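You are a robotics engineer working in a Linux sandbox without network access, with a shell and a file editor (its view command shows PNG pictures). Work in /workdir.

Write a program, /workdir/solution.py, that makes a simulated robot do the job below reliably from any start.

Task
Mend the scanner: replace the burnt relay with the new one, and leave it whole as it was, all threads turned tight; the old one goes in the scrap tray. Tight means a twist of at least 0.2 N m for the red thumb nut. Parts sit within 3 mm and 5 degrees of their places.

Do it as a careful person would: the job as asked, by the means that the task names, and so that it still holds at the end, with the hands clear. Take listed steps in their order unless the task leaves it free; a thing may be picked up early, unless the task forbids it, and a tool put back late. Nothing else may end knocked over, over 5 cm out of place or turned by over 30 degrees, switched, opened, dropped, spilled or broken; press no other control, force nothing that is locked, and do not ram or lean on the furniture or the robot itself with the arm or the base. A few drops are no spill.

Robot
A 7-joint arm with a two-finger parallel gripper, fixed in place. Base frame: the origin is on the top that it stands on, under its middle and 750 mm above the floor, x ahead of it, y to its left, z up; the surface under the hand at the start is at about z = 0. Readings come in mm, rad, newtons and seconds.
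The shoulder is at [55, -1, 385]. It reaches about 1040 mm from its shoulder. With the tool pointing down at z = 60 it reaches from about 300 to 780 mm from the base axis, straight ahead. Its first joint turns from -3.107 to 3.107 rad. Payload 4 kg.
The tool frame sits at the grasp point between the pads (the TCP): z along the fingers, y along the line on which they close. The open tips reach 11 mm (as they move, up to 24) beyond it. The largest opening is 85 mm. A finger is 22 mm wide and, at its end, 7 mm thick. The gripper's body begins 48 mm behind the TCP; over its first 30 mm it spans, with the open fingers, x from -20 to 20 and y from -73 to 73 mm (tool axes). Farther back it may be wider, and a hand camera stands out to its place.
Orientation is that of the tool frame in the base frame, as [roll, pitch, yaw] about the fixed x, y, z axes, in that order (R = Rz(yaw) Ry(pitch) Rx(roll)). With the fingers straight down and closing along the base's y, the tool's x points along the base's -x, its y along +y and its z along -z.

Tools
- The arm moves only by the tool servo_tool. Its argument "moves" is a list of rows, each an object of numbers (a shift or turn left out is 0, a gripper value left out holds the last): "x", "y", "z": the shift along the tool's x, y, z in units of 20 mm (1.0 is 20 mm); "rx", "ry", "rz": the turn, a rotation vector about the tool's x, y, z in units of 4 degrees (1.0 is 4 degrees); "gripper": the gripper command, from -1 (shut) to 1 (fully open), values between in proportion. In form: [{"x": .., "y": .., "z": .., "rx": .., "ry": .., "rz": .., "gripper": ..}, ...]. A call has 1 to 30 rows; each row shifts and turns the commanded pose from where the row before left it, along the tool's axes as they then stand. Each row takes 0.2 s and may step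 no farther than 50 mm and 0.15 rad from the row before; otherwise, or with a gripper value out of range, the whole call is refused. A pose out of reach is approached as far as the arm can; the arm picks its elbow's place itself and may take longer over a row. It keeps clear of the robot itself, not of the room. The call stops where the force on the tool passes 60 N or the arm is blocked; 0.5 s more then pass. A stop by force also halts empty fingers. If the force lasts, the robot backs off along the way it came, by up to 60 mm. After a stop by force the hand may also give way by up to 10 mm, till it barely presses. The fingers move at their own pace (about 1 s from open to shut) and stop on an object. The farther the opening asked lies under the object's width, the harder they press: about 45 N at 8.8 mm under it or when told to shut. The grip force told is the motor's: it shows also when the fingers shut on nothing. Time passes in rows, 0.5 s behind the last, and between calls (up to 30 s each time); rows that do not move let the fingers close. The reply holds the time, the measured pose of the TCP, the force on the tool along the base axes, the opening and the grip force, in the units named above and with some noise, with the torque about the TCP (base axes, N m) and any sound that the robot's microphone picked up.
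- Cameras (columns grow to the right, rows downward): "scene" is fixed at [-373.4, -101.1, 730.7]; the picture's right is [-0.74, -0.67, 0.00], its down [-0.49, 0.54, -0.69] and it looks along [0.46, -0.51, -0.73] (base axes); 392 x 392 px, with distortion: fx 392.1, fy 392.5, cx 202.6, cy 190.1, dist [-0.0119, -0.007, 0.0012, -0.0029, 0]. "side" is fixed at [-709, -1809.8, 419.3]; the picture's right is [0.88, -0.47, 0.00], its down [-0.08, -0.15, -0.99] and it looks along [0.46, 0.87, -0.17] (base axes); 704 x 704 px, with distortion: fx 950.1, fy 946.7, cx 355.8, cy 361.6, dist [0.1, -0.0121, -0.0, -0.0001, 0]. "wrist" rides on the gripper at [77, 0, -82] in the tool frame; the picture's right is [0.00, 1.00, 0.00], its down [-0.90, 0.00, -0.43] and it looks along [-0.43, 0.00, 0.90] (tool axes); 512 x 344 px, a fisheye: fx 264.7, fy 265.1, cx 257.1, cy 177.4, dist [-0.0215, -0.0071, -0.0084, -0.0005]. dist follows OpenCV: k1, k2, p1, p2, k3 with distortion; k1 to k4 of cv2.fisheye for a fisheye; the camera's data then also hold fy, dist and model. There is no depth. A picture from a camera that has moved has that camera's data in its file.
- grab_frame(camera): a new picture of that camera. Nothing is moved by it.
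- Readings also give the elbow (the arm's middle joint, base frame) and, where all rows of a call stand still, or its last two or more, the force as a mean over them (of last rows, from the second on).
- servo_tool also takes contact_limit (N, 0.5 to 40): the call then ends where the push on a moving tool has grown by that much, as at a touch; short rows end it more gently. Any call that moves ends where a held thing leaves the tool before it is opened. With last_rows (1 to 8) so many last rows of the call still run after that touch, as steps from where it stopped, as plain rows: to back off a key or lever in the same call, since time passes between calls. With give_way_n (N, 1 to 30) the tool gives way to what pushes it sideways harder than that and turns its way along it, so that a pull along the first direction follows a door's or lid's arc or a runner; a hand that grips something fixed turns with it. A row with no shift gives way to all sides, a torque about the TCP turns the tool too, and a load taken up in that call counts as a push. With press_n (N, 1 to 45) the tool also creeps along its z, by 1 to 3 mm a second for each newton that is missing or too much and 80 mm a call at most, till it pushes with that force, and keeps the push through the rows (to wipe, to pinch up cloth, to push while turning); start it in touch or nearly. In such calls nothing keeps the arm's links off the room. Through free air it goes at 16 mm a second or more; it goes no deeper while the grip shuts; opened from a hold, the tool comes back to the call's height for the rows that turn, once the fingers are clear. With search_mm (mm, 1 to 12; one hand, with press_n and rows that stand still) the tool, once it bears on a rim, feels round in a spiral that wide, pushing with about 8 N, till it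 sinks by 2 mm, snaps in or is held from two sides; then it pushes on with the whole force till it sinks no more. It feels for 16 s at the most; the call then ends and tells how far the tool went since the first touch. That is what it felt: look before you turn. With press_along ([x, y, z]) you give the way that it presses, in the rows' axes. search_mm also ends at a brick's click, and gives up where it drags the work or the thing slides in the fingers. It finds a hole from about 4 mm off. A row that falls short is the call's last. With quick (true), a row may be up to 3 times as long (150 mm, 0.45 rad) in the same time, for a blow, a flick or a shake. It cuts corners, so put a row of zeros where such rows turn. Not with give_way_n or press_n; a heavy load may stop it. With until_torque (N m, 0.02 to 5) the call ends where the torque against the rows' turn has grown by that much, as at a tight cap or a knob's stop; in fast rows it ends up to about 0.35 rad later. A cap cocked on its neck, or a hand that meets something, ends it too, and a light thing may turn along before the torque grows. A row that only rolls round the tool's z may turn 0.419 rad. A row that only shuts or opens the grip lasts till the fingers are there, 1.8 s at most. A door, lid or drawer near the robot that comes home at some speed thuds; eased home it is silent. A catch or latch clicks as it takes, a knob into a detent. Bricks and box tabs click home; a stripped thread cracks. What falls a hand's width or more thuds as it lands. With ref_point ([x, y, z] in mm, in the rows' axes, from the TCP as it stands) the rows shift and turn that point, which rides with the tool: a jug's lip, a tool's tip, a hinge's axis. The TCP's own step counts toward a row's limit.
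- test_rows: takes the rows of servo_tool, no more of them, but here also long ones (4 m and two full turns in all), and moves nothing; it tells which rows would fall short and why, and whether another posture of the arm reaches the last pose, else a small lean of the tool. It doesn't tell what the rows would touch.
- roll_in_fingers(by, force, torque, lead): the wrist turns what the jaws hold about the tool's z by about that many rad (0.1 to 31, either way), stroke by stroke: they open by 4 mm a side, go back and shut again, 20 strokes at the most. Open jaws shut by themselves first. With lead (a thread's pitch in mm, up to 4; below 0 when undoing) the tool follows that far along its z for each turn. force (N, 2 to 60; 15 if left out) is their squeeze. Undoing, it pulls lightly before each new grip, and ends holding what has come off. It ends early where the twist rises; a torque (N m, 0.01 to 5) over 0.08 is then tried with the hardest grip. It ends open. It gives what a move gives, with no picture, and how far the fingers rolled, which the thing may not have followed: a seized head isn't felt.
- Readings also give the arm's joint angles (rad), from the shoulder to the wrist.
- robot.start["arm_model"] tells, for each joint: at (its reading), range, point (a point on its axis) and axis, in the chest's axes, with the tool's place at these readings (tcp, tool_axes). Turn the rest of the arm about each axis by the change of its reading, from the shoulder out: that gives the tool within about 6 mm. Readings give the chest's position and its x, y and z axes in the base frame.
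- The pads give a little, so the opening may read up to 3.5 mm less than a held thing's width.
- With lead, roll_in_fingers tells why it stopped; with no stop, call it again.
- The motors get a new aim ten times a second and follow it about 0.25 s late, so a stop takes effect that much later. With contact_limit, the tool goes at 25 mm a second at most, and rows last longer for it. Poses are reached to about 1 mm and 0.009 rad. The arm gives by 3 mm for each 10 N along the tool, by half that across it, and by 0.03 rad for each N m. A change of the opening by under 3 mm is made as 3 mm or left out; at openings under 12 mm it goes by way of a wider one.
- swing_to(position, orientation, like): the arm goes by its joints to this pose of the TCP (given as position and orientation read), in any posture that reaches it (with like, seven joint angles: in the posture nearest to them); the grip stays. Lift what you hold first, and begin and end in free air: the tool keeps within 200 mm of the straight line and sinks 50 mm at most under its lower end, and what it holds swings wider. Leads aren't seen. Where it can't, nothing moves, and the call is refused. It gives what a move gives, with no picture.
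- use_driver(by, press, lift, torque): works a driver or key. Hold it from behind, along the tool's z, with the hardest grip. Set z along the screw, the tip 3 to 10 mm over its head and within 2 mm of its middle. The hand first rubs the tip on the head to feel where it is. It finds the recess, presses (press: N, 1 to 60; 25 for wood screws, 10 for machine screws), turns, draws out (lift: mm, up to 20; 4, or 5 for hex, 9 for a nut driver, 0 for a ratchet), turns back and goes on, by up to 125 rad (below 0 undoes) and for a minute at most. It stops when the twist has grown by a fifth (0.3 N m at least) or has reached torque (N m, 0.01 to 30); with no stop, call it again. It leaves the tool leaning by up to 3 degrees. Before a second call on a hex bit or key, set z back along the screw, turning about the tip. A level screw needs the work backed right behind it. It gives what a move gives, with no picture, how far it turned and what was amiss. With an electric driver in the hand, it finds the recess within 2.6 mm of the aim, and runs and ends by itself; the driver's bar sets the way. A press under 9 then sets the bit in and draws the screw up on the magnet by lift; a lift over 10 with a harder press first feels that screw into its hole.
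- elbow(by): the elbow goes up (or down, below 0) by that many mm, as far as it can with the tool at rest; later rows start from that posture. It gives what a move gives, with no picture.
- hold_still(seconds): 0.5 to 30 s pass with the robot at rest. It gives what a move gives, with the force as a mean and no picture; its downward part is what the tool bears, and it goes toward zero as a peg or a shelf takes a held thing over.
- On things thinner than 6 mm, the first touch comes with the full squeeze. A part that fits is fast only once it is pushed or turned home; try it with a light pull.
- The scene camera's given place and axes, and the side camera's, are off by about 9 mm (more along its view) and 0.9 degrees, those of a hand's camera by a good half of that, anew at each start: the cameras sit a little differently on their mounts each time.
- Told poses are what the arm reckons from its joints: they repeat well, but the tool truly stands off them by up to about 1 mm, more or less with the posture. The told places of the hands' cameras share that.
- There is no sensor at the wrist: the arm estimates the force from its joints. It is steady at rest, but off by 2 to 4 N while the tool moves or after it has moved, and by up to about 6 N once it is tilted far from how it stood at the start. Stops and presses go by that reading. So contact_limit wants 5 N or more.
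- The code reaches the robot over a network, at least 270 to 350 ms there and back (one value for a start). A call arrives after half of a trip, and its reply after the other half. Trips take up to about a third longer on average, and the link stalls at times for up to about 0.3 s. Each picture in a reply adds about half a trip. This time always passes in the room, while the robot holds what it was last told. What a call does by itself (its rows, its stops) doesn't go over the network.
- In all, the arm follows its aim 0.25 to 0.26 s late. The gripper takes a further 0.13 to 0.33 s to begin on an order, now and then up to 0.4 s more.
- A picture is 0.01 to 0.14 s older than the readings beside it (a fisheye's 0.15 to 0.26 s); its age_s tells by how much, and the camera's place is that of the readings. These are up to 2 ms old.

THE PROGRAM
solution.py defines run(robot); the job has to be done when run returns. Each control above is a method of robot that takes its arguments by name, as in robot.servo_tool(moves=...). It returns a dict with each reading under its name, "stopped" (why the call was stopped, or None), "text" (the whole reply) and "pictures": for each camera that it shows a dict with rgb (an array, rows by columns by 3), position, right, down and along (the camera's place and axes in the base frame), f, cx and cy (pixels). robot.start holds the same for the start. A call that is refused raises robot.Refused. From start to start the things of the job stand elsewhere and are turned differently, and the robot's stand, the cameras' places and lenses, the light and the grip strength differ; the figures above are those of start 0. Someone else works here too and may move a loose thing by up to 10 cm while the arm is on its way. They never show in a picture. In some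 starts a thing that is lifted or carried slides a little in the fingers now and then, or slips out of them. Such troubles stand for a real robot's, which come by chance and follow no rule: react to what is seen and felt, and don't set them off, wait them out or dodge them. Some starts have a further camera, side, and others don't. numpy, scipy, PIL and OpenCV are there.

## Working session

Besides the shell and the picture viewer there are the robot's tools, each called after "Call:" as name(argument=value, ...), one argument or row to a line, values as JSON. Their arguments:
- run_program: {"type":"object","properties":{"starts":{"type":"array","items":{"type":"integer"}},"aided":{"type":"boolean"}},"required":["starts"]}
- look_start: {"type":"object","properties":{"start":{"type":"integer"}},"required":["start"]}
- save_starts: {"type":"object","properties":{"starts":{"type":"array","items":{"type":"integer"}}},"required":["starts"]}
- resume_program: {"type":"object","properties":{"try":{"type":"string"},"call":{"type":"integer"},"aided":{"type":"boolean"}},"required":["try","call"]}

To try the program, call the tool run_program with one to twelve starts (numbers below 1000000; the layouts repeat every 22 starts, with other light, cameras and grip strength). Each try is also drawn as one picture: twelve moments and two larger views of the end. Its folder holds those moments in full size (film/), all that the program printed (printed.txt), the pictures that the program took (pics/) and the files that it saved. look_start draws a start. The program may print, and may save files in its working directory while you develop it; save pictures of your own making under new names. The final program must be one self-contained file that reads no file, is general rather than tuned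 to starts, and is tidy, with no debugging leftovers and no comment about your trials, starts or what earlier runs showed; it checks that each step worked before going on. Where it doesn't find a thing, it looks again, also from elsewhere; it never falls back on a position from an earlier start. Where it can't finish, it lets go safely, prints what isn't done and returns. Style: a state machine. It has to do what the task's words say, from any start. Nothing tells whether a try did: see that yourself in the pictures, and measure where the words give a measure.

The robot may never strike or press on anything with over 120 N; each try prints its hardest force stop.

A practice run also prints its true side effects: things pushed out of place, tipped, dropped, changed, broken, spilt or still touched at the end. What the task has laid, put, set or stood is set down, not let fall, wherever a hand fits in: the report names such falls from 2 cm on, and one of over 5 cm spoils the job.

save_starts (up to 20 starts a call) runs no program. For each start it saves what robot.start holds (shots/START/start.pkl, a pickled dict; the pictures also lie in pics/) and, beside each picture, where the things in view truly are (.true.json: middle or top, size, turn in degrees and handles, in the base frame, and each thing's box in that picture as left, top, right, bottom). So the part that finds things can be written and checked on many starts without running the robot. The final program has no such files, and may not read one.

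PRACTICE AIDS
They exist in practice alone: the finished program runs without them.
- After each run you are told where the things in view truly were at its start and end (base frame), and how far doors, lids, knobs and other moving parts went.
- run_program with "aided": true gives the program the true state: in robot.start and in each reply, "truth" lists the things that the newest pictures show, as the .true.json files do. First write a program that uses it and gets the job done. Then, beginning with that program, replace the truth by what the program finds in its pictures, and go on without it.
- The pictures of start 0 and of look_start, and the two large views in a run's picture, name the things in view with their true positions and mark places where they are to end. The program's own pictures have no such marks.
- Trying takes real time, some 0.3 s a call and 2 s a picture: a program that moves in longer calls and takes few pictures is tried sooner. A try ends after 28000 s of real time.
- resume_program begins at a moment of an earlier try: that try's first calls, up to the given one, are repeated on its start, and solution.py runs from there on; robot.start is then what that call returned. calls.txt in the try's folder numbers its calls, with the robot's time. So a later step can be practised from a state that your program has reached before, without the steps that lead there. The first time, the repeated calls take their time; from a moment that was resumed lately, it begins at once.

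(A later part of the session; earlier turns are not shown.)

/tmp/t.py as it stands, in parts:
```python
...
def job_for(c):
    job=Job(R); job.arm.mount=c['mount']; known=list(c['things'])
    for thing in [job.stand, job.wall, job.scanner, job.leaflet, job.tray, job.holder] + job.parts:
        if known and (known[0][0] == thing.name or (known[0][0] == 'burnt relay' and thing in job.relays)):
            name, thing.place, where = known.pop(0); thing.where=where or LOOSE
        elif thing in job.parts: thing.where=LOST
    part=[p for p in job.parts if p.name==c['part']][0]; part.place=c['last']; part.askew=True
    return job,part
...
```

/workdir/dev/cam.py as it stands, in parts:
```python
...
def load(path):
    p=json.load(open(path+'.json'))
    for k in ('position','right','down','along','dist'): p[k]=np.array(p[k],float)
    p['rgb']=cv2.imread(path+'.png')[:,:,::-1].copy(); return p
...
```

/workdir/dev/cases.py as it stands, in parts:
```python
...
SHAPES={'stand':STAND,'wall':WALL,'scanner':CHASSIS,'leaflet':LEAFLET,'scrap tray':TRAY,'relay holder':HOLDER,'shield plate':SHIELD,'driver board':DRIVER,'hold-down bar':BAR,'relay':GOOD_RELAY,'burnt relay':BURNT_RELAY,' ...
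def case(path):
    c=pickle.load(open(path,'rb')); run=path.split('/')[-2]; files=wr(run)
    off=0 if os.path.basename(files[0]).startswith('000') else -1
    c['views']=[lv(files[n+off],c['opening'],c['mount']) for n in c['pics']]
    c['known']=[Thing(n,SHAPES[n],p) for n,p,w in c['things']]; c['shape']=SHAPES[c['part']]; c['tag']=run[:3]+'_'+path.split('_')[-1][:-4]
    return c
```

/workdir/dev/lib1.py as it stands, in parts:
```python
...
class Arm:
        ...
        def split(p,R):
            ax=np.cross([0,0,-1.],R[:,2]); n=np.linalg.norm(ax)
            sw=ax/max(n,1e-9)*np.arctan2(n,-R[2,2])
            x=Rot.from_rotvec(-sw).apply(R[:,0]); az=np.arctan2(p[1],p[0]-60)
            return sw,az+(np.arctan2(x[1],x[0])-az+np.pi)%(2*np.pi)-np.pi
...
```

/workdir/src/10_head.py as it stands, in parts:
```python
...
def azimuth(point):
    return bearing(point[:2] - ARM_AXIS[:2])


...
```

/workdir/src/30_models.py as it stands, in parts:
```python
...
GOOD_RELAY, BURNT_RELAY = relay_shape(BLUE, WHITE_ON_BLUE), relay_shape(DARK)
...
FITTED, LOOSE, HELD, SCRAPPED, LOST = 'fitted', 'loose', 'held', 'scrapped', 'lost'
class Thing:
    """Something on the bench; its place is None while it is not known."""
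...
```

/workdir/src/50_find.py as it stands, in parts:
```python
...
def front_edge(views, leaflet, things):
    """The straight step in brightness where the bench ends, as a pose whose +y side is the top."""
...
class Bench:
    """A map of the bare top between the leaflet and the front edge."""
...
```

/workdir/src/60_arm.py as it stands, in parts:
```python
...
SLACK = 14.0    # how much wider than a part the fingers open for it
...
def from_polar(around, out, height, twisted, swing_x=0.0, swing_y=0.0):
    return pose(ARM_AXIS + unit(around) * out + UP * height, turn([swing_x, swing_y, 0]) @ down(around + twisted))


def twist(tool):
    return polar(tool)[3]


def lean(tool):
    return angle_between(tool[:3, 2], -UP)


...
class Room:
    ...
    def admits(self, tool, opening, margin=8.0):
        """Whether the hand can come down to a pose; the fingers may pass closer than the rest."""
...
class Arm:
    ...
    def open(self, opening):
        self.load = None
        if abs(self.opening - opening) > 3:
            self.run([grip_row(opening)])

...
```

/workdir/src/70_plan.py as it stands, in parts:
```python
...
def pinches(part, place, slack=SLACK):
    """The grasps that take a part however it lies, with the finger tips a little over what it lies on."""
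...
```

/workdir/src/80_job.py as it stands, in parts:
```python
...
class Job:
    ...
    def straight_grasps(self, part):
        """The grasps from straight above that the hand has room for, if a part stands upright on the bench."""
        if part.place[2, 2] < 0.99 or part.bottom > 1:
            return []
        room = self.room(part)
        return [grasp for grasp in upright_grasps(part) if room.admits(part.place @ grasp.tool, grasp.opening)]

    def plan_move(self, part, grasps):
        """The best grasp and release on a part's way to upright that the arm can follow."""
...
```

```bash
cd /workdir && cat build.sh dev/trace.py dev/resume.py dev/x.sh dev/x_drop.py dev/cases.py dev/ed.py dev/lg.sh dev/at.py; cat /tmp/t.py; cat dev/vis.py; ls runs
```

```text
#!/bin/sh
cd /workdir
if [ "$1" = final ]; then cat src/*.py > solution.py; else cat src/*.py dev/trace.py > solution.py; fi
python -m py_compile solution.py && wc -l solution.py


# ================= development trace (not part of the final program)
import time as _time, pickle as _pickle, sys as _sys, warnings as _w, traceback as _tb
_w.filterwarnings('ignore', 'Gimbal')
np.set_printoptions(precision=2, suppress=True, linewidth=200)
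_LOG = open('log.txt', 'w', buffering=1); _J = {'pic': 0}
_SKIP = ('time','position','orientation','wrist_force','torque','opening','grip_force','joint angles','elbow','chest','joints allow','mean force','stops so far')
def _vec(T): return None if T is None else np.array([*T[:3,3], *np.degrees(Rotation.from_matrix(T[:3,:3]).as_euler('xyz'))])
def _log(*a): print(*a, file=_LOG)
def _caller(n=2):
    f = _sys._getframe(n); names = []
    while f and len(names) < 4:
        if not f.f_code.co_name.startswith(('<', '_')) and f.f_code.co_name not in ('run', 'follow', 'wrapped', 'travel'): names.append(f.f_code.co_name)
        f = f.f_back
    return '<'.join(names[:3])
_note0 = Arm._note
def _note(self, reply):
    T = pose(reply['position'], Rotation.from_euler('xyz', reply['orientation']).as_matrix()); p = polar(T)
    extra = ' | '.join(l[:170].replace('the force on the tool changed by as much as was asked; the commanded pose now lies on the ','TOUCH ') for l in reply.get('text', '').split('\n') if l and not l.startswith(_SKIP))
    _log(f"  {reply['time']:.0f} {_caller()} {T[:3,3]} tw{p[3]:.0f} ln{lean(T):.1f} F{reply['wrist_force']} Tz{reply['torque'][2]} op{reply['opening']} g{reply['grip_force']} q3={reply['joint angles'][2]} {extra}")
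    _note0(self, reply)
Arm._note = _note
_look0 = Arm.look
def _look(self):
    v = _look0(self); _J['pic'] += 1; v.number = _J['pic']
    _log(f"    pic {_J['pic']} {_caller()} op{self.opening}")
    return v
Arm.look = _look
_fit0, _locate0, _fit_mount0 = fit, locate, fit_mount
def _name(shape): return next((k for k, v in globals().items() if v is shape and k.isupper()), 'shape')
def fit(views, shape, place, play, *a, **k):
    r = _fit0(views, shape, place, play, *a, **k)
    if _sys._getframe(1).f_code.co_name != '<genexpr>': _log(f"    fit {_name(shape)} {_caller()} q{r[1]:.2f} d{_vec(inverse(place) @ r[0])} at {_vec(r[0])}")
    return r
def locate(views, shape, *a, **k):
    r = _locate0(views, shape, *a, **k); _log(f"    locate {_name(shape)} {_caller()} q{r[1]:.2f} at {_vec(r[0])}"); return r
def fit_mount(*a):
    r = _fit_mount0(*a); _log(f"    mount {r[0]} q{r[2]:.2f} at {_vec(r[1])}"); return r
_mih0 = Job.measure_in_hand
def _mih(self):
    part = self.arm.load; before = part.in_hand; ok = _mih0(self)
    q = _fit0([_J['view']], part.shape, part.place, [0]*5+[1e-6])[1]
    _log(f"    in hand {part.name} ok={ok} q{q:.2f} d{(part.in_hand-before)[:3,3]} {np.degrees(turn_vector(part.in_hand[:3,:3]@before[:3,:3].T))} now {part.in_hand[:3,3]} at {_vec(part.place)}")
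    return ok
Job.measure_in_hand = _mih
_view0 = Arm.view
def _view(self, picture):
    _J['view'] = _view0(self, picture); return _J['view']
Arm.view = _view
_choose0 = Job.choose
def choose(self):
    s = _choose0(self); _log(f"== {s.__name__} {self.part and self.part.name}")
    _J.setdefault('states', []).append((_J['pic'], s.__name__, self.arm.mount, [(t.name, t.place, getattr(t, 'where', None)) for t in self.things()]))
    _pickle.dump(_J['states'], open('states.pkl', 'wb'))
    return s
Job.choose = choose
_after0 = Job.after_trouble
def _after(self, state, trouble):
    if isinstance(trouble, ValueError): _tb.print_exception(trouble); _tb.print_exception(trouble, file=_LOG)
    _log(f"!! {state.__name__}: {trouble}"); return _after0(self, state, trouble)
Job.after_trouble = _after

_cf0 = Arm.can_follow
def _cf(self, path):
    r = _cf0(self, path); _log(f"    can_follow {_caller()} {r}"); return r
Arm.can_follow = _cf


# ================= development: revive a Job from an earlier try
import glob as _glob, json as _json
from PIL import Image as _Image
def _load_view(path, opening, mount):
    p = _json.load(open(path[:-4] + '.json')); p['rgb'] = np.array(_Image.open(path).convert('RGB'))
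    d = _pickle.load(open('/workdir/shots/0/start.pkl', 'rb')); w = d['pictures']['wrist']
    tic = inverse(pose(w['position'], np.array([w[k] for k in ('right', 'down', 'along')]).T)) @ pose(d['position'], Rotation.from_euler('xyz', d['orientation']).as_matrix())
    return View(p, View(p).told @ tic, opening, mount)
def _restore(job, record):
    known = list(record[3]); job.arm.mount = record[2]
    for thing in [job.stand, job.wall, job.scanner, job.leaflet, job.tray, job.holder] + job.parts:
        if known and (known[0][0] == thing.name or (known[0][0] == 'burnt relay' and thing in job.relays)):
            name, thing.place, where = known.pop(0)
            if where: thing.where = where
            if name == 'burnt relay': job.burnt = thing
        elif thing in job.parts and thing.place is not None: thing.where = LOST
def revive(robot, run, index):
    job = Job(robot); records = _pickle.load(open(f'/workdir/runs/{run}/states.pkl', 'rb'))
    _restore(job, records[0])
    views = [_load_view(p, 85, job.arm.mount) for p in sorted(_glob.glob(f'/workdir/runs/{run}/pics/*wrist.png'))[1:7]]
    job.bench = Bench(views, job.leaflet.place, front_edge(views[:2], job.leaflet.place, job.things(job.stand, job.wall)), job.things())
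    for record in records[:index + 1]: _restore(job, record)
    if job.burnt:
        job.burnt.name, job.new.seat = 'burnt relay', job.burnt.seat
        for relay in job.relays: relay.shape = BURNT_RELAY if relay is job.burnt else GOOD_RELAY
    for part in job.parts:
        part.askew = part.where == LOST
        if part.where == HELD: part.in_hand = inverse(job.arm.tool) @ part.place; job.arm.load, job.arm.pinch, job.part = part, job.arm.opening, part
    job.tight = {nut for nut in job.nuts if nut.where == FITTED}
    return job
def _snapshot(job, tag, views):
    _pickle.dump(dict(mount=job.arm.mount, pics=[v.number for v in views], opening=job.arm.opening, part=job.part.name, last=job.part.place,
                      things=[(t.name, t.place, getattr(t, 'where', None)) for t in job.things(job.part)]), open(f'case_{tag}.pkl', 'wb'))
#!/bin/sh
# x.sh file 'python lines'
cd /workdir; cat src/*.py dev/trace.py dev/resume.py dev/$1 > solution.py; echo "$2" >> solution.py; python -m py_compile solution.py

def ring(job, point, height):
    return [job.look_from(point + 60 * unit(azimuth(point) + t), height, t) for t in (-135, -45, 45, 135)]
def drop(job, part, point, height, side, pitch):
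    arm = job.arm
    if arm.load is None:
        job.part = part; job.fetch()
    tool = pose([*point[:2], height], arm.tool[:3, :3])
    if apart(tool, job.scanner.place) < 100:
        tool = pose(tool[:3, 3], down(bearing(arm.tool[:, 0]) + wrap(bearing(job.scanner.place[:, 0]) + RNG.normal(0, 15) - bearing(arm.tool[:, 0]), 180)))
    job.travel(tool)
    for share in (1, .8, .6):
        end = tool @ pose(axes=turn(np.radians([side * share, pitch * share, 0])))
        if strain(end) < 0 and job.room().clearance([end], arm.balls()) > 3: break
    arm.follow(line(arm.tool, end, 20))
    arm.open(80); part.where = LOST; part.ready = False
    arm.follow(line(arm.tool, tool, 20)); arm.follow(line(arm.tool, at_height(tool, 190), 30))
def run(robot):
    global RNG
    RNG = np.random.default_rng(SEED)
    job = revive(robot, '020_start19', 18)
    for n, (index, over, height, side, pitch) in enumerate(PLAN):
        part = job.part = job.parts[index]
        point = part.middle if over is None else apply(job.scanner.place, [*over, 0])
        try:
            drop(job, part, point, height, side, pitch)
            _snapshot(job, f'{n}', ring(job, point * [1, 1, 0], 170))
        except Trouble as e: print(part.name, e)
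exec(open('/workdir/dev/vis.py').read())
SHAPES={'stand':STAND,'wall':WALL,'scanner':CHASSIS,'leaflet':LEAFLET,'scrap tray':TRAY,'relay holder':HOLDER,'shield plate':SHIELD,'driver board':DRIVER,'hold-down bar':BAR,'relay':GOOD_RELAY,'burnt relay':BURNT_RELAY,'new relay':GOOD_RELAY,'first thumb nut':NUT,'second thumb nut':NUT}
def case(path):
    c=pickle.load(open(path,'rb')); run=path.split('/')[-2]; files=wr(run)
    off=0 if os.path.basename(files[0]).startswith('000') else -1
    c['views']=[lv(files[n+off],c['opening'],c['mount']) for n in c['pics']]
    c['known']=[Thing(n,SHAPES[n],p) for n,p,w in c['things']]; c['shape']=SHAPES[c['part']]; c['tag']=run[:3]+'_'+path.split('_')[-1][:-4]
    return c
def sub(path, old, new):
    path = '/workdir/src/' + path; s = open(path).read()
    assert s.count(old) == 1, (path, s.count(old), old[:70])
    open(path, 'w').write(s.replace(old, new))
def method(path, name, new):
    """replace a def (any indent) up to the next def/class/comment of the same or lower indent"""
    import re
    path = '/workdir/src/' + path; lines = open(path).read().split('\n')
    at = [i for i, l in enumerate(lines) if re.match(rf'\s*def {name}\(', l)]; assert len(at) == 1, (name, at)
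    i = at[0]; ind = len(lines[i]) - len(lines[i].lstrip()); j = i + 1
    while j < len(lines) and (not lines[j].strip() or len(lines[j]) - len(lines[j].lstrip()) > ind): j += 1
    while not lines[j - 1].strip(): j -= 1
    lines[i:j] = new.strip('\n').split('\n') if new else []
    open(path, 'w').write('\n'.join(lines))
#!/bin/sh
# lg.sh run [from-regex] [lines]
sed -n "/${2:-.}/,\$p" /workdir/runs/$1/log.txt | grep -v -E 'turn_back|travel<look_from|    pic|steer<reach_for|open<reach|fit shape measure|travel<travel<reach' | sed -e 's/the force on the tool changed by as much as was asked.*/TOUCH/' -e 's/  */ /g' | cut -c1-${4:-190} | head -${3:-60}
import sys,re
run=sys.argv[1]; calls=[(int(l.split()[0]),float(l.split()[1]),l.split()[3]) for l in open(f'/workdir/runs/{run}/calls.txt') if l[0].isdigit()]
t=0;i=0
for l in open(f'/workdir/runs/{run}/log.txt'):
    m=re.match(r'  (\d+) ',l)
    if m: t=int(m[1]); pics=0
    if l.startswith('    pic'): pics+=1
    if l.startswith('=='):
        c=[c for c in calls if c[1]<=t+0.5 and c[2] not in('grab_frame','test_rows')][-1][0]
        print(f'{i}:{c+pics} {l[3:].strip()}',end=' | '); i+=1
print()
exec(open('/workdir/dev/cases.py').read())
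import time
class R:
    start=pickle.load(open('/workdir/shots/19/start.pkl','rb')); Refused=KeyError
def job_for(c):
    job=Job(R); job.arm.mount=c['mount']; known=list(c['things'])
    for thing in [job.stand, job.wall, job.scanner, job.leaflet, job.tray, job.holder] + job.parts:
        if known and (known[0][0] == thing.name or (known[0][0] == 'burnt relay' and thing in job.relays)):
            name, thing.place, where = known.pop(0); thing.where=where or LOOSE
        elif thing in job.parts: thing.where=LOST
    part=[p for p in job.parts if p.name==c['part']][0]; part.place=c['last']; part.askew=True
    return job,part
ims=[]
for p in sorted(glob.glob('/workdir/runs/02[134]_*/case_*.pkl'))[int(sys.argv[1])::2]:
    c=case(p); job,part=job_for(c); t=time.time()
    ok=job.spot(part,c['views'],part.middle,130,True)
    q=fit([v.behind(job.things(part)) for v in c['views']],part.shape,part.place,[0,0,3,0,0,0])[1]
    print(c['tag'],c['part'],ok,f'q{q:.2f} {time.time()-t:.0f}s',part.middle,part.place[2,:3],f'bottom {part.bottom:.1f}',flush=True)
    pickle.dump(part.place,open(p[:-4]+'.found','wb'))
import sys,glob,json,os,pickle,re
sys.path.insert(0,'/workdir/dev')
from mont import mont
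import cam
for f in sorted(glob.glob('/workdir/src/*.py')): exec(compile(open(f).read(),f,'exec'),globals())
np.set_printoptions(precision=2,suppress=True,linewidth=170)
_d=pickle.load(open('/workdir/shots/0/start.pkl','rb')); _p=_d['pictures']['wrist']
TOOL_IN_CAM=inverse(pose(_p['position'],np.array([_p[k] for k in ('right','down','along')]).T))@pose(_d['position'],Rotation.from_euler('xyz',_d['orientation']).as_matrix())
def lv(path,opening=85,mount=np.zeros(6)):
    path=path[:-4] if path.endswith('.png') else path
    p=cam.load(path)
    if 'wrist' not in path: v=View(p)
    else: v=View(p,View(p).told@TOOL_IN_CAM,opening,np.array(mount,float))
    v.rgb=p['rgb']; v.path=path; return v
def draw(view,items,k=2,crop=True,reach=2,pad=12):
    im=cv2.resize((255*(view.rgb[:,:,::-1]/255.)**0.8).astype(np.uint8),None,fx=k,fy=k,interpolation=cv2.INTER_CUBIC); al=[]
    for shape,place in items:
        b=Borders(view,shape,place,reach); uv=view.project(apply(place,b.points)); al.append(uv)
        for u,s,o in zip(uv,b.strength,b.offsets):
            col=(0,255,255) if s>.3 and abs(o)<.6 else (255,0,255) if s>.3 else (0,0,255)
            cv2.circle(im,tuple(np.round(((u+.5)*k-.5)*16).astype(int)),16,col,-1,cv2.LINE_AA,4)
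    al=np.vstack(al)
    if crop and len(al):
        lo=np.maximum(al.min(0)-pad,0).astype(int)*k; hi=(al.max(0)+pad).astype(int)*k; im=im[lo[1]:hi[1],lo[0]:hi[0]]
    return im
def wr(run): return sorted(glob.glob(f'/workdir/runs/{run}/pics/*wrist.png'))
def vec(T): return np.array([*T[:3,3],*np.degrees(Rotation.from_matrix(T[:3,:3]).as_euler('xyz'))])
def truth(n,name):
    d=json.load(open(f'/workdir/shots/{n}/pics/000_scene.true.json')); d=d if isinstance(d,list) else d['things']
    return [t for t in d if name in t['name']]
003_start13
004_start2
005_start2
006_start2
007_start2
008_start2
009_start2
010_start2
011_start2
012_start2
013_start0
013_start1
013_start11
013_start15
013_start16
013_start21
013_start3
013_start4
013_start5
013_start6
013_start8
013_start9
014_start0
014_start1
014_start13
014_start3
014_start5
014_start9
015_start1
016_start1
016_start10
016_start11
016_start12
016_start2
016_start3
016_start4
016_start5
016_start6
016_start7
016_start8
016_start9
017_start11
018_start5
019_start2
020_start14
020_start15
020_start16
020_start17
020_start18
020_start19
020_start20
020_start21
020_start22
020_start24
020_start33
020_start34
021_start19
022_start19
023_start19
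024_start19
```

```bash
cd /workdir && cat > /tmp/p.py <<'EOF'
src=open('/tmp/t.py').read().split("ims=[]")[0]; exec(src)
files=wr('020_start19')
rec=pickle.load(open('/workdir/runs/020_start19/states.pkl','rb'))
for p in sorted(glob.glob('/workdir/runs/02[134]_*/case_*.pkl'))[int(sys.argv[1])::2]:
    c=case(p); job,part=job_for(c); t=time.time()
    part.place=pickle.load(open(p[:-4]+'.found','rb')); part.where=LOOSE
    views=[lv(f,85,job.arm.mount) for f in files[1:7]]
    first=[Thing(n,SHAPES[n] if n!='relay' else GOOD_RELAY,pl) for n,pl,w in rec[0][3]]
    job.bench=Bench(views,job.leaflet.place,front_edge(views[:2],job.leaflet.place,first[2:]),first)
    job.burnt=job.relays[0]; job.burnt.where=SCRAPPED if job.burnt.where!=FITTED else FITTED
    job.to_come_off=lambda: []
    job.arm.can_follow=lambda path: True
    job.arm.tool=from_polar(azimuth(part.middle),430,200,0); job.arm.reply=dict(job.arm.reply); job.arm.reply['joint angles']=[0]*7
    print(c['tag'],c['part'],part.middle,part.place[2,:3],f'bottom {part.bottom:.1f}', 'straight',len(job.straight_grasps(part)))
    room=job.room()
    grasps=[g for slack in (SLACK,SLACK/2) for g in pinches(part,part.place,slack) if room.admits(part.place@g.tool,g.opening)]
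    print('   grasps',len(grasps),f'{time.time()-t:.1f}s')
    if grasps:
        try:
            g,goal=job.plan_move(part,grasps)
            print(f'   take lean {lean(part.place@g.tool):.0f} tw {twist(part.place@g.tool):.0f} z {(part.place@g.tool)[2,3]:.1f} w{g.width} op{g.opening} local {g.tool[:3,3]}; put lean {lean(goal@g.tool):.0f} tw {twist(goal@g.tool):.0f} goal {vec(goal)} {time.time()-t:.1f}s',flush=True)
        except Trouble as e: print('   ',e,f'{time.time()-t:.1f}s')
EOF
(python /tmp/p.py 0 > /tmp/p0.txt 2>&1 &) ; python /tmp/p.py 1 > /tmp/p1.txt 2>&1; sleep 20; cat /tmp/p0.txt /tmp/p1.txt
```

```text
021_0 hold-down bar [ 655.23 -174.87   11.4 ] [-0.  1. -0.] bottom 0.0 straight 0
   grasps 40 0.9s
   take lean 0 tw -13 z 35.4 w10 op24.0 local [-0.1 24.   5. ]; put lean 45 tw -9 goal [ 633.08 -213.01    7.78   45.      0.    149.75] 1.1s
021_2 shield plate [ 443.   -215.29    9.97] [-0. -0.  1.] bottom 0.0 straight 2
   grasps 24 0.8s
   take lean 0 tw 22 z 31.2 w11.5 op25.5 local [-0.03  0.   31.  ]; put lean 0 tw 15 goal [ 492.   -256.      0.      0.      0.    164.75] 1.0s
021_4 second thumb nut [ 374.31 -116.78   55.75] [-0.   -0.77 -0.64] bottom 40.4 straight 0
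   grasps 42 0.8s
   take lean 37 tw -154 z 74.2 w26 op33.0 local [-10.74 -18.6    1.74]; put lean 49 tw -92 goal [ 495.43 -250.13    7.42  -51.04   24.18  168.07] 1.2s
023_1 first thumb nut [526.38 -26.91   8.44] [ 0.   -0.02  1.  ] bottom 0.0 straight 8
   grasps 164 1.0s
   take lean 1 tw 4 z 27.6 w26 op40.0 local [ 0.   -0.   27.48]; put lean 0 tw 4 goal [564.   -40.     0.     0.     0.   179.75] 1.4s
023_3 shield plate [ 401.48 -161.91   47.38] [ 0.31 -0.26  0.91] bottom 0.0 straight 0
   grasps 43 0.8s
   take lean 21 tw -32 z 67.2 w11.5 op25.5 local [ 1.28 -0.   30.95]; put lean 4 tw 15 goal [ 492.   -256.      0.      0.      0.    164.75] 1.0s
024_1 first thumb nut [460.9  -28.29   8.39] [ 0.   -0.02  1.  ] bottom -0.0 straight 4
   grasps 86 1.0s
   take lean 0 tw -122 z 27.6 w26 op40.0 local [-0.   -0.26 27.48]; put lean 1 tw -56 goal [ 564.    -40.      0.      0.      0.   -150.25] 1.3s
021_1 driver board [ 283.17 -226.3    12.51] [-0.   -0.08  1.  ] bottom 0.0 straight 1
   grasps 32 0.9s
   take lean 5 tw 1 z 31.0 w21.6 op35.6 local [-0.04 -0.   28.73]; put lean 0 tw -13 goal [ 276.   -232.      0.      0.      0.    119.75] 1.0s
021_3 first thumb nut [579.35 -44.2    9.04] [ 0.   -0.06 -1.  ] bottom 0.0 straight 0
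   grasps 17 0.9s
   take lean 30 tw -14 z 31.4 w26 op40.0 local [ -4.75  -8.22 -13.61]; put lean 57 tw 16 goal [ 483.99 -253.82   13.49  -90.     30.   -105.25] 1.5s
023_0 hold-down bar [401.77 -15.81   8.26] [0. 0. 1.] bottom -0.0 straight 0
   grasps 59 0.8s
   take lean 0 tw -2 z 28.8 w22 op36.0 local [ 0.    0.   28.72]; put lean 0 tw -10 goal [ 636.   -208.      0.      0.      0.    149.75] 1.1s
023_2 second thumb nut [ 430.63 -341.5    13.07] [ 0. -1. -0.] bottom 0.0 straight 0
   grasps 118 1.0s
   take lean 30 tw -6 z 27.8 w26 op40.0 local [  0.   -14.79  19.2 ]; put lean 60 tw 41 goal [ 420.   -304.      3.03    0.      0.    -90.25] 1.2s
024_0 hold-down bar [ 367.41 -317.69   14.65] [ 0.06 -0.05  1.  ] bottom 0.0 straight 0
   grasps 46 0.9s
   take lean 3 tw -9 z 28.6 w22 op36.0 local [-58.77  -0.    25.68]; put lean 3 tw -9 goal [ 636.   -208.      0.      0.      0.    149.75] 1.1s
024_3 driver board [ 377.34 -213.37   25.  ] [-0.14  0.02  0.99] bottom 0.0 straight 0
   grasps 105 1.0s
   take lean 1 tw 26 z 43.6 w21.6 op35.6 local [-2.7  -0.   28.54]; put lean 8 tw 37 goal [ 276.   -280.      0.      0.      0.    164.75] 1.2s
```

```bash
cd /workdir && ./build.sh
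```

```text
1876 solution.py
```

Call:
run_program(
  starts=[34,2,17],
)

```text
start 34: the program ran to its end; ended at 1505 s after 548 calls; force stops 0; side effects: none; picture: runs/025_start34/film.png
truly, at the start (base frame, mm): relay scanner middle [417.0, 147.0, 54.0], turned 72.0 degrees; orange hold-down bar middle [417.0, 147.0, 63.0], turned 72.0 degrees; driver board middle [417.0, 147.0, 81.0], turned 72.0 degrees; shield plate middle [417.0, 147.0, 101.0], turned 72.0 degrees; blue relay middle [400.0, 96.0, 39.0], turned 72.0 degrees; blue relay middle [412.0, 130.0, 39.0], turned 72.0 degrees; new relay middle [402.0, 364.0, 8.0], turned 65.0 degrees; blue relay middle [434.0, 199.0, 39.0], turned 72.0 degrees; red thumb nut middle [390.0, 64.0, 103.0], turned 72.0 degrees; red thumb nut middle [445.0, 231.0, 103.0], turned 72.0 degrees; burnt relay middle [423.0, 164.0, 39.0], turned 72.0 degrees; scrap tray top [546.0, 421.0, 4.0], turned 155.0 degrees
truly, at the end (base frame, mm): relay scanner middle [417.0, 147.0, 54.0], turned 72.0 degrees; orange hold-down bar middle [417.0, 148.0, 63.0], turned 72.0 degrees; driver board middle [418.0, 148.0, 81.0], turned 72.0 degrees; shield plate middle [417.0, 147.0, 101.0], turned 72.0 degrees; blue relay middle [401.0, 96.0, 39.0], turned 72.0 degrees; blue relay middle [412.0, 130.0, 39.0], turned 72.0 degrees; new relay middle [423.0, 164.0, 39.0], turned 72.0 degrees; blue relay middle [434.0, 198.0, 39.0], turned 72.0 degrees; red thumb nut middle [390.0, 64.0, 103.0], turned 36.0 degrees; red thumb nut middle [445.0, 231.0, 103.0], turned 119.0 degrees; burnt relay middle [547.0, 422.0, 20.0], turned 41.0 degrees; scrap tray top [546.0, 421.0, 4.0], turned 155.0 degrees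; scanner leaflet middle [265.0, 448.0, 133.0], turned 45.0 degrees; relay holder middle [671.0, 281.0, 8.0], turned 57.0 degrees; scrap tray middle [546.0, 421.0, 15.0], turned 155.0 degrees
park: the driver board slipped out of the fingers
lift_off: the hold-down bar slipped out of the fingers
mount: the new relay did not go down to its seat
Done: the new relay is in, the scanner is closed and the burnt relay is in the scrap tray.

start 2: the program ran to its end; ended at 1340 s after 515 calls; force stops 0; side effects: none; picture: runs/025_start2/film.png
truly, at the start (base frame, mm): relay scanner middle [395.0, 295.0, 54.0], turned 34.0 degrees; orange hold-down bar middle [395.0, 295.0, 63.0], turned 34.0 degrees; driver board middle [395.0, 295.0, 81.0], turned 34.0 degrees; shield plate middle [396.0, 295.0, 101.0], turned 34.0 degrees; blue relay middle [351.0, 265.0, 39.0], turned 34.0 degrees; blue relay middle [380.0, 285.0, 39.0], turned 34.0 degrees; new relay middle [602.0, 211.0, 8.0], turned 76.0 degrees; blue relay middle [440.0, 325.0, 39.0], turned 34.0 degrees; red thumb nut middle [322.0, 246.0, 103.0], turned 34.0 degrees; red thumb nut middle [469.0, 343.0, 103.0], turned 34.0 degrees; burnt relay middle [410.0, 305.0, 39.0], turned 34.0 degrees; scrap tray top [569.0, 505.0, 4.0], turned 60.0 degrees; scanner leaflet middle [248.0, 437.0, 133.0], turned 45.0 degrees
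truly, at the end (base frame, mm): relay scanner middle [395.0, 294.0, 54.0], turned 34.0 degrees; orange hold-down bar middle [395.0, 295.0, 63.0], turned 34.0 degrees; driver board middle [395.0, 295.0, 81.0], turned 34.0 degrees; shield plate middle [395.0, 294.0, 101.0], turned 34.0 degrees; blue relay middle [351.0, 264.0, 39.0], turned 34.0 degrees; blue relay middle [380.0, 284.0, 39.0], turned 34.0 degrees; new relay middle [410.0, 305.0, 39.0], turned 34.0 degrees; blue relay middle [440.0, 324.0, 39.0], turned 34.0 degrees; red thumb nut middle [322.0, 245.0, 103.0], turned 40.0 degrees; red thumb nut middle [469.0, 343.0, 103.0], turned 39.0 degrees; burnt relay middle [560.0, 497.0, 20.0], turned 45.0 degrees; scrap tray top [569.0, 505.0, 4.0], turned 60.0 degrees; scanner leaflet middle [248.0, 437.0, 133.0], turned 45.0 degrees; relay holder middle [612.0, 351.0, 8.0], turned 56.0 degrees; scrap tray middle [569.0, 505.0, 15.0], turned 60.0 degrees
park: the shield plate is not borne at the height of the bench
fetch: the driver board is no longer where it was
Done: the new relay is in, the scanner is closed and the burnt relay is in the scrap tray.

start 17: the program ran to its end; ended at 1636 s after 580 calls; force stops 0; side effects: none; picture: runs/025_start17/film.png
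truly, at the start (base frame, mm): relay scanner middle [31.0, -379.0, 54.0], turned -104.0 degrees; orange hold-down bar middle [31.0, -379.0, 63.0], turned -104.0 degrees; driver board middle [31.0, -379.0, 81.0], turned -104.0 degrees; shield plate middle [31.0, -379.0, 101.0], turned -104.0 degrees; blue relay middle [44.0, -326.0, 39.0], turned -104.0 degrees; blue relay middle [35.0, -361.0, 39.0], turned -104.0 degrees; new relay middle [156.0, -440.0, 8.0], turned -124.0 degrees; blue relay middle [18.0, -431.0, 39.0], turned -104.0 degrees; red thumb nut middle [52.0, -293.0, 103.0], turned -104.0 degrees; red thumb nut middle [10.0, -464.0, 103.0], turned -104.0 degrees; burnt relay middle [27.0, -396.0, 39.0], turned -104.0 degrees; scrap tray top [100.0, -663.0, 4.0], turned 11.0 degrees; scanner leaflet middle [324.0, -488.0, 133.0], turned -90.0 degrees; relay holder middle [-60.0, -589.0, 8.0], turned -105.0 degrees; scrap tray middle [100.0, -663.0, 15.0], turned 11.0 degrees
truly, at the end (base frame, mm): relay scanner middle [31.0, -379.0, 54.0], turned -104.0 degrees; orange hold-down bar middle [30.0, -378.0, 63.0], turned -104.0 degrees; driver board middle [31.0, -379.0, 81.0], turned -104.0 degrees; shield plate middle [31.0, -379.0, 101.0], turned -103.0 degrees; blue relay middle [44.0, -326.0, 39.0], turned -104.0 degrees; blue relay middle [35.0, -361.0, 39.0], turned -104.0 degrees; new relay middle [27.0, -396.0, 39.0], turned -104.0 degrees; blue relay middle [18.0, -431.0, 39.0], turned -104.0 degrees; red thumb nut middle [52.0, -293.0, 103.0], turned -100.0 degrees; red thumb nut middle [10.0, -464.0, 103.0], turned -84.0 degrees; burnt relay middle [100.0, -665.0, 20.0], turned -87.0 degrees; scrap tray top [100.0, -664.0, 4.0],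 turned 11.0 degrees; relay holder middle [-60.0, -589.0, 8.0], turned -105.0 degrees; scanner leaflet middle [325.0, -489.0, 133.0], turned -90.0 degrees; scrap tray middle [100.0, -664.0, 15.0], turned 11.0 degrees
set_right: the arm was stopped: stopped in row 17: the arm was blocked (forearm on something outside); the commanded pose is now the measured one
set_right: the arm was stopped: stopped in row 20: the arm was blocked (forearm on something outside); the commanded pose is now the measured one
lay_down: the new relay slipped out of the fingers
lay_down: the new relay is not borne at the height of the bench
Done: the new relay is in, the scanner is closed and the burnt relay is in the scrap tray.
```

```bash
cd /workdir; python dev/at.py 025_start17; grep -n '!!' runs/025_start17/log.txt; dev/lg.sh 025_start17 '== set_right' 110 230
```

```text
0:13 set_right new relay | 1:24 unwind new relay | 2:28 set_right new relay | 3:39 unwind new relay | 4:43 set_right new relay | 5:61 lay_down new relay | 6:65 search new relay | 7:73 unwind new relay | 8:77 set_right new relay | 9:94 lay_down new relay | 10:100 set_right new relay | 11:118 lay_down new relay | 12:123 lay_down new relay | 13:130 set_right new relay | 14:147 lay_down new relay | 15:153 set_right new relay | 16:161 unscrew first thumb nut | 17:198 park first thumb nut | 18:204 unscrew second thumb nut | 19:243 park second thumb nut | 20:248 lift_off shield plate | 21:257 park shield plate | 22:262 lift_off driver board | 23:274 park driver board | 24:279 lift_off hold-down bar | 25:287 park hold-down bar | 26:293 tell_burnt None | 27:297 lift_off burnt relay | 28:306 scrap burnt relay | 29:315 fetch new relay | 30:328 mount new relay | 31:348 fetch hold-down bar | 32:360 mount hold-down bar | 33:381 fetch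 driver board | 34:393 mount driver board | 35:412 fetch shield plate | 36:424 mount shield plate | 37:441 fetch first thumb nut | 38:453 mount first thumb nut | 39:509 fetch second thumb nut | 40:520 mount second thumb nut | 41:575 inspect None | 
34:!! set_right: the arm was stopped: stopped in row 17: the arm was blocked (forearm on something outside); the commanded pose is now the measured one
53:!! set_right: the arm was stopped: stopped in row 20: the arm was blocked (forearm on something outside); the commanded pose is now the measured one
85:!! lay_down: the new relay slipped out of the fingers
162:!! lay_down: the new relay is not borne at the height of the bench
== set_right new relay
 44 look_from<look_closely<find [ 190.3 -384.1 106.4] tw135 ln0.4 F[0.5, -0.6, 1.9] Tz0.05 op85.1 g0.0 q3=-1.134 
 48 look_from<look_closely<find [ 209.2 -468.6 105.9] tw45 ln0.1 F[1.1, 1.3, 1.6] Tz0.08 op85.1 g0.0 q3=-0.892 
 52 look_from<look_closely<find [ 126.6 -486.1 105.7] tw-45 ln0.0 F[1.4, 0.3, 1.2] Tz0.07 op85.1 g0.0 q3=-0.517 
 57 look_from<look_closely<find [ 107.3 -403.5 105.7] tw-135 ln0.5 F[-1.1, 0.1, 1.9] Tz0.03 op85.1 g0.0 q3=-0.099 
 locate GOOD_RELAY spot<look_closely<find q0.89 at [ 147.5 -451.74 8.71 -36.39 89.46 18.96]
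 can_follow plan_move<set_right True
 92 reach_for<pick_up<set_right [ 149.7 -428.1 110.9] tw-66 ln35.8 F[1.0, 0.5, 0.9] Tz-0.08 op85.1 g0.0 q3=0.833 the forearm leant on something, up to 96 N | hardest press of base, trunk or arm so far: 96 N | stopped in row 17: th
!! set_right: the arm was stopped: stopped in row 17: the arm was blocked (forearm on something outside); the commanded pose is now the measured one
 94 feel<draw_up<back_off [ 148.7 -428. 129.6] tw-66 ln35.8 F[1.2, 0.7, 0.7] Tz-0.17 op85.1 g0.1 q3=0.834 the forearm leant on something, up to 7 N | hardest press of base, trunk or arm so far: 96 N
== unwind new relay
 95 unwind [ 148.6 -427.4 181. ] tw-66 ln35.6 F[1.7, 1.1, 1.4] Tz-0.11 op85.1 g0.0 q3=0.819 hardest press of base, trunk or arm so far: 96 N
 97 unwind [ 149.2 -428.3 180.4] tw-4 ln35.8 F[1.7, 1.0, 0.2] Tz-0.06 op85.1 g0.1 q3=0.668 hardest press of base, trunk or arm so far: 96 N
 98 unwind [ 147.8 -426.5 299.9] tw-5 ln35.9 F[1.5, 0.9, 0.7] Tz-0.2 op85.1 g0.2 q3=0.4 hardest press of base, trunk or arm so far: 96 N
 103 swing<unwind [ 27.2 -428.7 340.2] tw0 ln0.1 F[-0.2, 0.0, 0.3] Tz0.0 op85.1 g0.0 q3=0.051 hardest press of base, trunk or arm so far: 96 N
== set_right new relay
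 110 look_from<look_closely<find [ 190.6 -385.9 105.5] tw135 ln0.2 F[0.3, 0.7, 1.6] Tz0.1 op85.1 g0.1 q3=-0.36 hardest press of base, trunk or arm so far: 96 N
 114 look_from<look_closely<find [ 208.6 -468.9 106.9] tw45 ln0.3 F[0.4, -0.2, 1.6] Tz-0.05 op85.1 g0.0 q3=0.019 hardest press of base, trunk or arm so far: 96 N
 119 look_from<look_closely<find [ 126.2 -486.3 106. ] tw-45 ln0.1 F[1.8, 0.1, 2.0] Tz-0.08 op85.1 g0.1 q3=0.445 hardest press of base, trunk or arm so far: 96 N
 123 look_from<look_closely<find [ 108. -404.2 105.9] tw-135 ln0.1 F[1.9, -1.4, 1.3] Tz0.11 op85.1 g0.1 q3=0.787 hardest press of base, trunk or arm so far: 96 N
 locate GOOD_RELAY spot<look_closely<find q0.90 at [ 147.31 -451.35 8.5 3.81 -88.98 -128.2 ]
 can_follow plan_move<set_right True
 160 reach_for<pick_up<set_right [ 139.4 -432.2 112.7] tw-54 ln41.2 F[1.3, -0.1, 1.2] Tz-0.01 op85.1 g0.0 q3=0.681 the forearm leant on something, up to 97 N | hardest press of base, trunk or arm so far: 97 N | stopped in row 20: 
!! set_right: the arm was stopped: stopped in row 20: the arm was blocked (forearm on something outside); the commanded pose is now the measured one
 162 feel<draw_up<back_off [ 140.1 -432.3 132.5] tw-54 ln41.1 F[1.0, 1.4, -0.2] Tz0.01 op85.1 g0.0 q3=0.757 hardest press of base, trunk or arm so far: 97 N
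== unwind new relay
 163 unwind [ 140.1 -431.8 180.7] tw-54 ln41.1 F[1.7, 0.3, 1.1] Tz-0.19 op85.1 g0.0 q3=0.979 hardest press of base, trunk or arm so far: 97 N
 164 unwind [ 139.5 -431.8 180.2] tw-37 ln41.1 F[0.9, 1.9, 1.2] Tz-0.03 op85.1 g0.1 q3=0.972 hardest press of base, trunk or arm so far: 97 N
 166 unwind [ 139.6 -431.8 300.4] tw-37 ln41.0 F[0.3, 0.7, 0.3] Tz-0.08 op85.1 g0.0 q3=1.466 hardest press of base, trunk or arm so far: 97 N
 171 swing<unwind [ 27.5 -428.1 339.8] tw-0 ln0.3 F[0.8, -0.1, 0.0] Tz-0.07 op85.1 g0.1 q3=0.035 hardest press of base, trunk or arm so far: 97 N
== set_right new relay
 177 look_from<look_closely<find [ 108.6 -404.2 106. ] tw-135 ln0.2 F[1.4, -0.2, 1.6] Tz0.08 op85.1 g0.0 q3=0.241 hardest press of base, trunk or arm so far: 97 N
 181 look_from<look_closely<find [ 125.3 -486.5 106.8] tw-45 ln0.1 F[1.2, 0.9, 1.8] Tz-0.05 op85.1 g0.0 q3=-0.148 hardest press of base, trunk or arm so far: 97 N
 186 look_from<look_closely<find [ 209.1 -467.6 107. ] tw45 ln0.3 F[0.2, -0.8, 1.8] Tz-0.03 op85.1 g0.0 q3=-0.548 hardest press of base, trunk or arm so far: 97 N
 191 look_from<look_closely<find [ 189.2 -385.1 106.5] tw135 ln0.2 F[1.0, -1.0, 1.2] Tz0.15 op85.1 g0.0 q3=-0.888 hardest press of base, trunk or arm so far: 97 N
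 locate GOOD_RELAY spot<look_closely<find q0.86 at [ 147.35 -451.44 8.74 -74.98 88.83 -19.86]
 can_follow plan_move<set_right True
 227 reach_for<pick_up<set_right [ 164.1 -425.9 105.9] tw-43 ln43.1 F[1.7, 0.5, 2.1] Tz-0.09 op85.1 g0.0 q3=-0.274 hardest press of base, trunk or arm so far: 97 N
 229 reach_for<pick_up<set_right [ 163.5 -427.6 76.4] tw-50 ln44.7 F[0.7, 0.5, 2.1] Tz0.03 op85.1 g0.0 q3=-0.66 hardest press of base, trunk or arm so far: 97 N
 fit GOOD_RELAY make_sure_of<reach_for<pick_up q0.95 d[ 0.01 -0.5 -0.47 -0.31 -0.01 0. ] at [ 147.5 -452.11 8.18 -74.98 88.83 -19.55]
 234 feel<lower<reach_for [ 162.6 -428.5 30.8] tw-49 ln45.2 F[0.0, 0.1, 1.0] Tz0.02 op42.0 g0.1 q3=-0.717 hardest press of base, trunk or arm so far: 97 N
 fit GOOD_RELAY make_sure_of<reach_for<pick_up q0.91 d[ 0. -0.33 -0.48 -0.37 -0.01 0. ] at [ 147.34 -452.03 8.18 -74.98 88.83 -19.48]
 238 take<pick_up<set_right [ 163.4 -427.7 26.5] tw-49 ln44.9 F[1.1, 1.3, 1.4] Tz-0.02 op27.9 g46.8 q3=-0.712 hardest press of base, trunk or arm so far: 97 N
 239 feel<draw_up<pick_up [ 163.1 -427.5 42.1] tw-49 ln44.9 F[0.7, 0.8, 0.0] Tz-0.12 op27.9 g46.7 q3=-0.73 hardest press of base, trunk or arm so far: 97 N
== lay_down new relay
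 can_follow plan_move<lay_down True
 249 set_down<leave_on_bench<lay_down [ -20.7 -526.3 148. ] tw-75 ln29.5 F[1.0, -1.1, 1.5] Tz-0.08 op0.0 g37.5 q3=-1.272 heard: thud | hardest press of base, trunk or arm so far: 97 N | stopped in row 19: the held thing left the t
!! lay_down: the new relay slipped out of the fingers
 251 open<back_off [ -20.7 -526.4 147.9] tw-74 ln29.3 F[1.0, -1.2, 1.5] Tz-0.07 op41.2 g0.0 q3=-1.271 hardest press of base, trunk or arm so far: 97 N
 252 feel<draw_up<back_off [ -20.3 -526.2 167.6] tw-74 ln29.3 F[0.3, -1.3, -0.6] Tz-0.09 op41.2 g0.0 q3=-1.299 hardest press of base, trunk or arm so far: 97 N
== search new relay
 256 look_from<look_closely<find [ -44.4 -484.8 170.6] tw-135 ln0.3 F[0.5, -0.1, 2.3] Tz-0.03 op41.2 g0.2 q3=-0.749 hardest press of base, trunk or arm so far: 97 N
 261 look_from<look_closely<find [ -56.2 -567.9 169.7] tw-45 ln0.3 F[-0.6, -0.2, 1.2] Tz0.02 op41.2 g0.0 q3=-0.991 hardest press of base, trunk or arm so far: 97 N
 266 look_from<look_closely<find [ 28.9 -578.9 169.7] tw45 ln0.3 F[0.4, -0.5, 1.1] Tz-0.01 op41.2 g0.1 q3=-1.243 hardest press of base, trunk or arm so far: 97 N
 270 look_from<look_closely<find [ 38.4 -494.8 170.2] tw136 ln0.1 F[1.6, -0.7, 1.9] Tz0.01 op41.2 g0.0 q3=-1.459 hardest press of base, trunk or arm so far: 97 N
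 locate GOOD_RELAY spot<look_closely<find q0.79 at [ 87.36 -582.06 31.84 179.51 1.68 51.6 ]
== unwind new relay
 297 unwind [ 38.7 -495.2 179.6] tw135 ln0.1 F[1.1, -2.1, -0.2] Tz-0.01 op41.2 g0.1 q3=-1.468 hardest press of base, trunk or arm so far: 97 N
 298 unwind [ 38.9 -495.4 179.2] tw94 ln0.1 F[1.8, -0.6, 1.6] Tz-0.07 op41.2 g0.0 q3=-1.016 hardest press of base, trunk or arm so far: 97 N
 300 unwind [ 38.2 -495.2 301. ] tw94 ln0.1 F[0.6, -0.7, 0.9] Tz-0.01 op41.2 g0.0 q3=-1.133 hardest press of base, trunk or arm so far: 97 N
 305 swing<unwind [ 27.1 -428.9 339.9] tw-0 ln0.2 F[1.3, -1.0, 1.0] Tz-0.1 op41.2 g0.2 q3=0.019 hardest press of base, trunk or arm so far: 97 N
== set_right new relay
 311 look_from<look_closely<find [ 42.4 -541.6 120.7] tw-135 ln0.2 F[1.0, 0.2, 2.7] Tz-0.05 op41.2 g0.2 q3=0.443 hardest press of base, trunk or arm so far: 97 N
 316 look_from<look_closely<find [ 46.5 -627. 122.6] tw-45 ln0.2 F[1.2, 0.0, 0.5] Tz-0.05 op41.2 g0.0 q3=0.079 hardest press of base, trunk or arm so far: 97 N
 320 look_from<look_closely<find [ 131.5 -623.5 121.2] tw45 ln0.4 F[1.2, -0.1, 0.5] Tz0.01 op41.2 g0.0 q3=-0.326 hardest press of base, trunk or arm so far: 97 N
 325 look_from<look_closely<find [ 127.6 -537.5 121.3] tw135 ln0.3 F[0.4, -0.1, 0.5] Tz0.07 op41.2 g0.1 q3=-0.679 hardest press of base, trunk or arm so far: 97 N
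 locate GOOD_RELAY spot<look_closely<find q0.81 at [ 86.8 -582.97 31.89 -179.34 -0.84 51.67]
 can_follow plan_move<set_right True
 358 reach_for<pick_up<set_right [ 91.3 -578. 84.1] tw139 ln29.6 F[0.7, 0.4, 1.1] Tz-0.07 op41.2 g0.1 q3=-0.073 hardest press of base, trunk or arm so far: 97 N
 fit GOOD_RELAY make_sure_of<reach_for<pick_up q0.79 d[-1.4 -0.23 -0.02 0. -0. -0.2 ] at [ 85.75 -583.92 31.27 -179.34 -0.84 51.87]
 363 feel<lower<reach_for [ 90.8 -577.5 37.6] tw139 ln30.0 F[2.6, 0.6, 1.2] Tz-0.05 op34.4 g0.0 q3=0.016 hardest press of base, trunk or arm so far: 97 N
 fit GOOD_RELAY make_sure_of<reach_for<pick_up q0.78 d[-1.13 -0.43 -0.01 -0. 0. 0.01] at [ 85.76 -583.59 31.27 -179.34 -0.84 51.66]
 366 take<pick_up<set_right [ 90.9 -577.5 35.1] tw139 ln30.0 F[1.7, 1.4, 1.9] Tz-0.05 op27.9 g46.5 q3=0.019 hardest press of base, trunk or arm so far: 97 N
 368 feel<draw_up<pick_up [ 91.2 -577.9 50. ] tw139 ln30.0 F[0.6, 1.3, 0.1] Tz-0.02 op27.9 g46.5 q3=0.0 hardest press of base, trunk or arm so far: 97 N
== lay_down new relay
 can_follow plan_move<lay_down True
 378 set_down<leave_on_bench<lay_down [ 114.8 -573.3 79. ] tw69 ln30.9 F[0.6, 1.0, 1.9] Tz0.13 op27.9 g46.9 q3=-0.124 hardest press of base, trunk or arm so far: 97 N
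 fit GOOD_RELAY measure_in_hand<set_down<leave_on_bench q0.93 d[-1.27 -0.01 -0.76 -0.18 -0.2 0.1 ] at [ 106.86 -571.36 76.05 179.53 0.32 -15.36]
 in hand new relay ok=True q0.93 d[-1.48 -0.02 0. ] [-0.1 -0.2 0.18] now [-5.49 0.18 6.73] at [ 106.86 -571.36 76.05 179.53 0.32 -15.36]
 385 feel<lower<set_down [ 115.3 -573.6 35. ] tw70 ln30.7 F[0.3, 0.8, 2.6] Tz0.09 op27.9 g47.4 q3=-0.113 hardest press of base, trunk or arm so far: 97 N | stopped in row 11: TOUCH row's line, as far along as the tool got
 387 open<let_go<leave_on_bench [ 115.2 -573.6 34.9] tw70 ln30.7 F[0.2, 0.3, 1.8] Tz0.08 op42.8 g0.2 q3=-0.113 hardest press of base, trunk or arm so far: 97 N
 388 leave_on_bench<lay_down [ 115.2 -574.6 80.3] tw70 ln30.6 F[1.8, 0.2, 2.2] Tz-0.01 op42.8 g0.1 q3=-0.117 hardest press of base, trunk or arm so far: 97 N
== set_right new relay
 393 look_from<look_closely<find [ 146.6 -524.9 120.6] tw135 ln0.2 F[0.7, -0.4, 1.8] Tz-0.11 op42.8 g0.1 q3=-0.613 hardest press of base, trunk or arm so far: 97 N
 397 look_from<look_closely<find [ 153.1 -610.7 120.4] tw45 ln0.3 F[1.1, 1.3, 1.2] Tz-0.15 op42.8 g0.1 q3=-0.25 hardest press of base, trunk or arm so far: 97 N
 402 look_from<look_closely<find [ 67.7 -617.6 121.8] tw-45 ln0.2 F[2.0, -0.4, 0.9] Tz-0.13 op42.8 g0.1 q3=0.143 hardest press of base, trunk or arm so far: 97 N
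 406 look_from<look_closely<find [ 62. -533.2 120.1] tw-135 ln0.1 F[1.0, -0.4, 1.3] Tz-0.03 op42.8 g0.1 q3=0.517 hardest press of base, trunk or arm so far: 97 N
 locate GOOD_RELAY spot<look_closely<find q0.82 at [ 108.25 -571.77 31.48 179.66 0.19 165.64]
 can_follow plan_move<set_right True
 444 reach_for<pick_up<set_right [ 112.9 -571.7 120.1] tw63 ln29.2 F[0.5, -0.3, 2.0] Tz0.0 op42.8 g0.0 q3=-0.079 hardest press of base, trunk or arm so far: 97 N
 446 reach_for<pick_up<set_right [ 114.2 -573. 84.5] tw70 ln30.2 F[0.8, 0.2, 1.8] Tz0.05 op42.8 g0.0 q3=-0.087 hardest press of base, trunk or arm so far: 97 N
 fit GOOD_RELAY make_sure_of<reach_for<pick_up q0.90 d[-1.19 0. -0. -0. 0. 0.12] at [ 107.1 -571.48 31.11 -179.66 -0.19 -14.48]
 451 feel<lower<reach_for [ 114.9 -573.9 37.8] tw70 ln30.2 F[0.6, 0.3, 2.1] Tz0.06 op34.8 g0.2 q3=-0.105 hardest press of base, trunk or arm so far: 97 N
 fit GOOD_RELAY make_sure_of<reach_for<pick_up q0.88 d[-1.54 0.15 -0.01 0. -0. -0.06] at [ 106.72 -571.54 31.11 -179.66 -0.19 -14.3 ]
 454 take<pick_up<set_right [ 115. -573.7 34.6] tw71 ln29.9 F[0.8, 0.9, 2.3] Tz0.06 op27.9 g46.8 q3=-0.108 hardest press of base, trunk or arm so far: 97 N
 456 feel<draw_up<pick_up [ 115.1 -573.9 49.8] tw71 ln29.9 F[1.6, 0.7, 0.5] Tz0.05 op27.9 g46.7 q3=-0.11 hardest press of base, trunk or arm so far: 97 N
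== lay_down new relay
 can_follow plan_move<lay_down True
 465 set_down<leave_on_bench<lay_down [ 159.8 -505.7 79.2] tw19 ln30.1 F[0.6, -1.1, 0.4] Tz-0.01 op27.9 g47.0 q3=-0.08 hardest press of base, trunk or arm so far: 97 N
 fit GOOD_RELAY measure_in_hand<set_down<leave_on_bench q0.58 d[-1.04 0.11 -0.61 -0.13 -0.07 0.05] at [ 155.81 -498.69 76.33 179.81 0.05 -60.02]
 in hand new relay ok=True q0.76 d[-9.54 -0.22 12.7 ] [-0.03 18.95 -0.04] now [-13.87 -0.41 19.22] at [ 149.26 -486.8 69.52 -179.95 -18.97 -60.02]
 471 feel<lower<set_down [ 164.4 -513.6 42.3] tw19 ln42.2 F[1.2, 0.2, 0.9] Tz0.2 op27.9 g46.5 q3=0.18 out of reach, approached as far as the arm can: row 9 (row 9: joint 6 at its end (1 is at the shoulder); short by 4.0 mm and 0.0
!! lay_down: the new relay is not borne at the height of the bench
 473 feel<draw_up<back_off [ 164.3 -514.2 62. ] tw19 ln42.2 F[1.7, 1.1, 0.6] Tz0.2 op27.9 g46.7 q3=0.178 hardest press of base, trunk or arm so far: 97 N
== lay_down new relay
 can_follow plan_move<lay_down True
 495 set_down<leave_on_bench<lay_down [ 56.1 -547. 77.7] tw-89 ln40.9 F[2.5, 0.8, 1.8] Tz0.1 op27.9 g46.7 q3=0.862 hardest press of base, trunk or arm so far: 97 N
 fit GOOD_RELAY measure_in_hand<set_down<leave_on_bench q0.36 d[ 0.68 -0.39 0.79 0.09 0.02 -0.06] at [ 53.21 -547.71 54.77 134.58 -89.97 -134.54]
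 in hand new relay ok=True q0.87 d[ 6.32 0.14 -9.62] [-0.03 -9.41 0.02] now [-7.55 -0.27 9.6 ] at [ 55.52 -547.22 65.5 179.77 -80.55 -179.9 ]
 502 feel<lower<set_down [ 57.9 -548.2 23.5] tw-90 ln48.9 F[2.2, -0.1, 3.2] Tz-0.03 op27.9 g46.4 q3=0.895 hardest press of base, trunk or arm so far: 97 N | stopped in row 13: TOUCH row's line, as far along as the tool got
```

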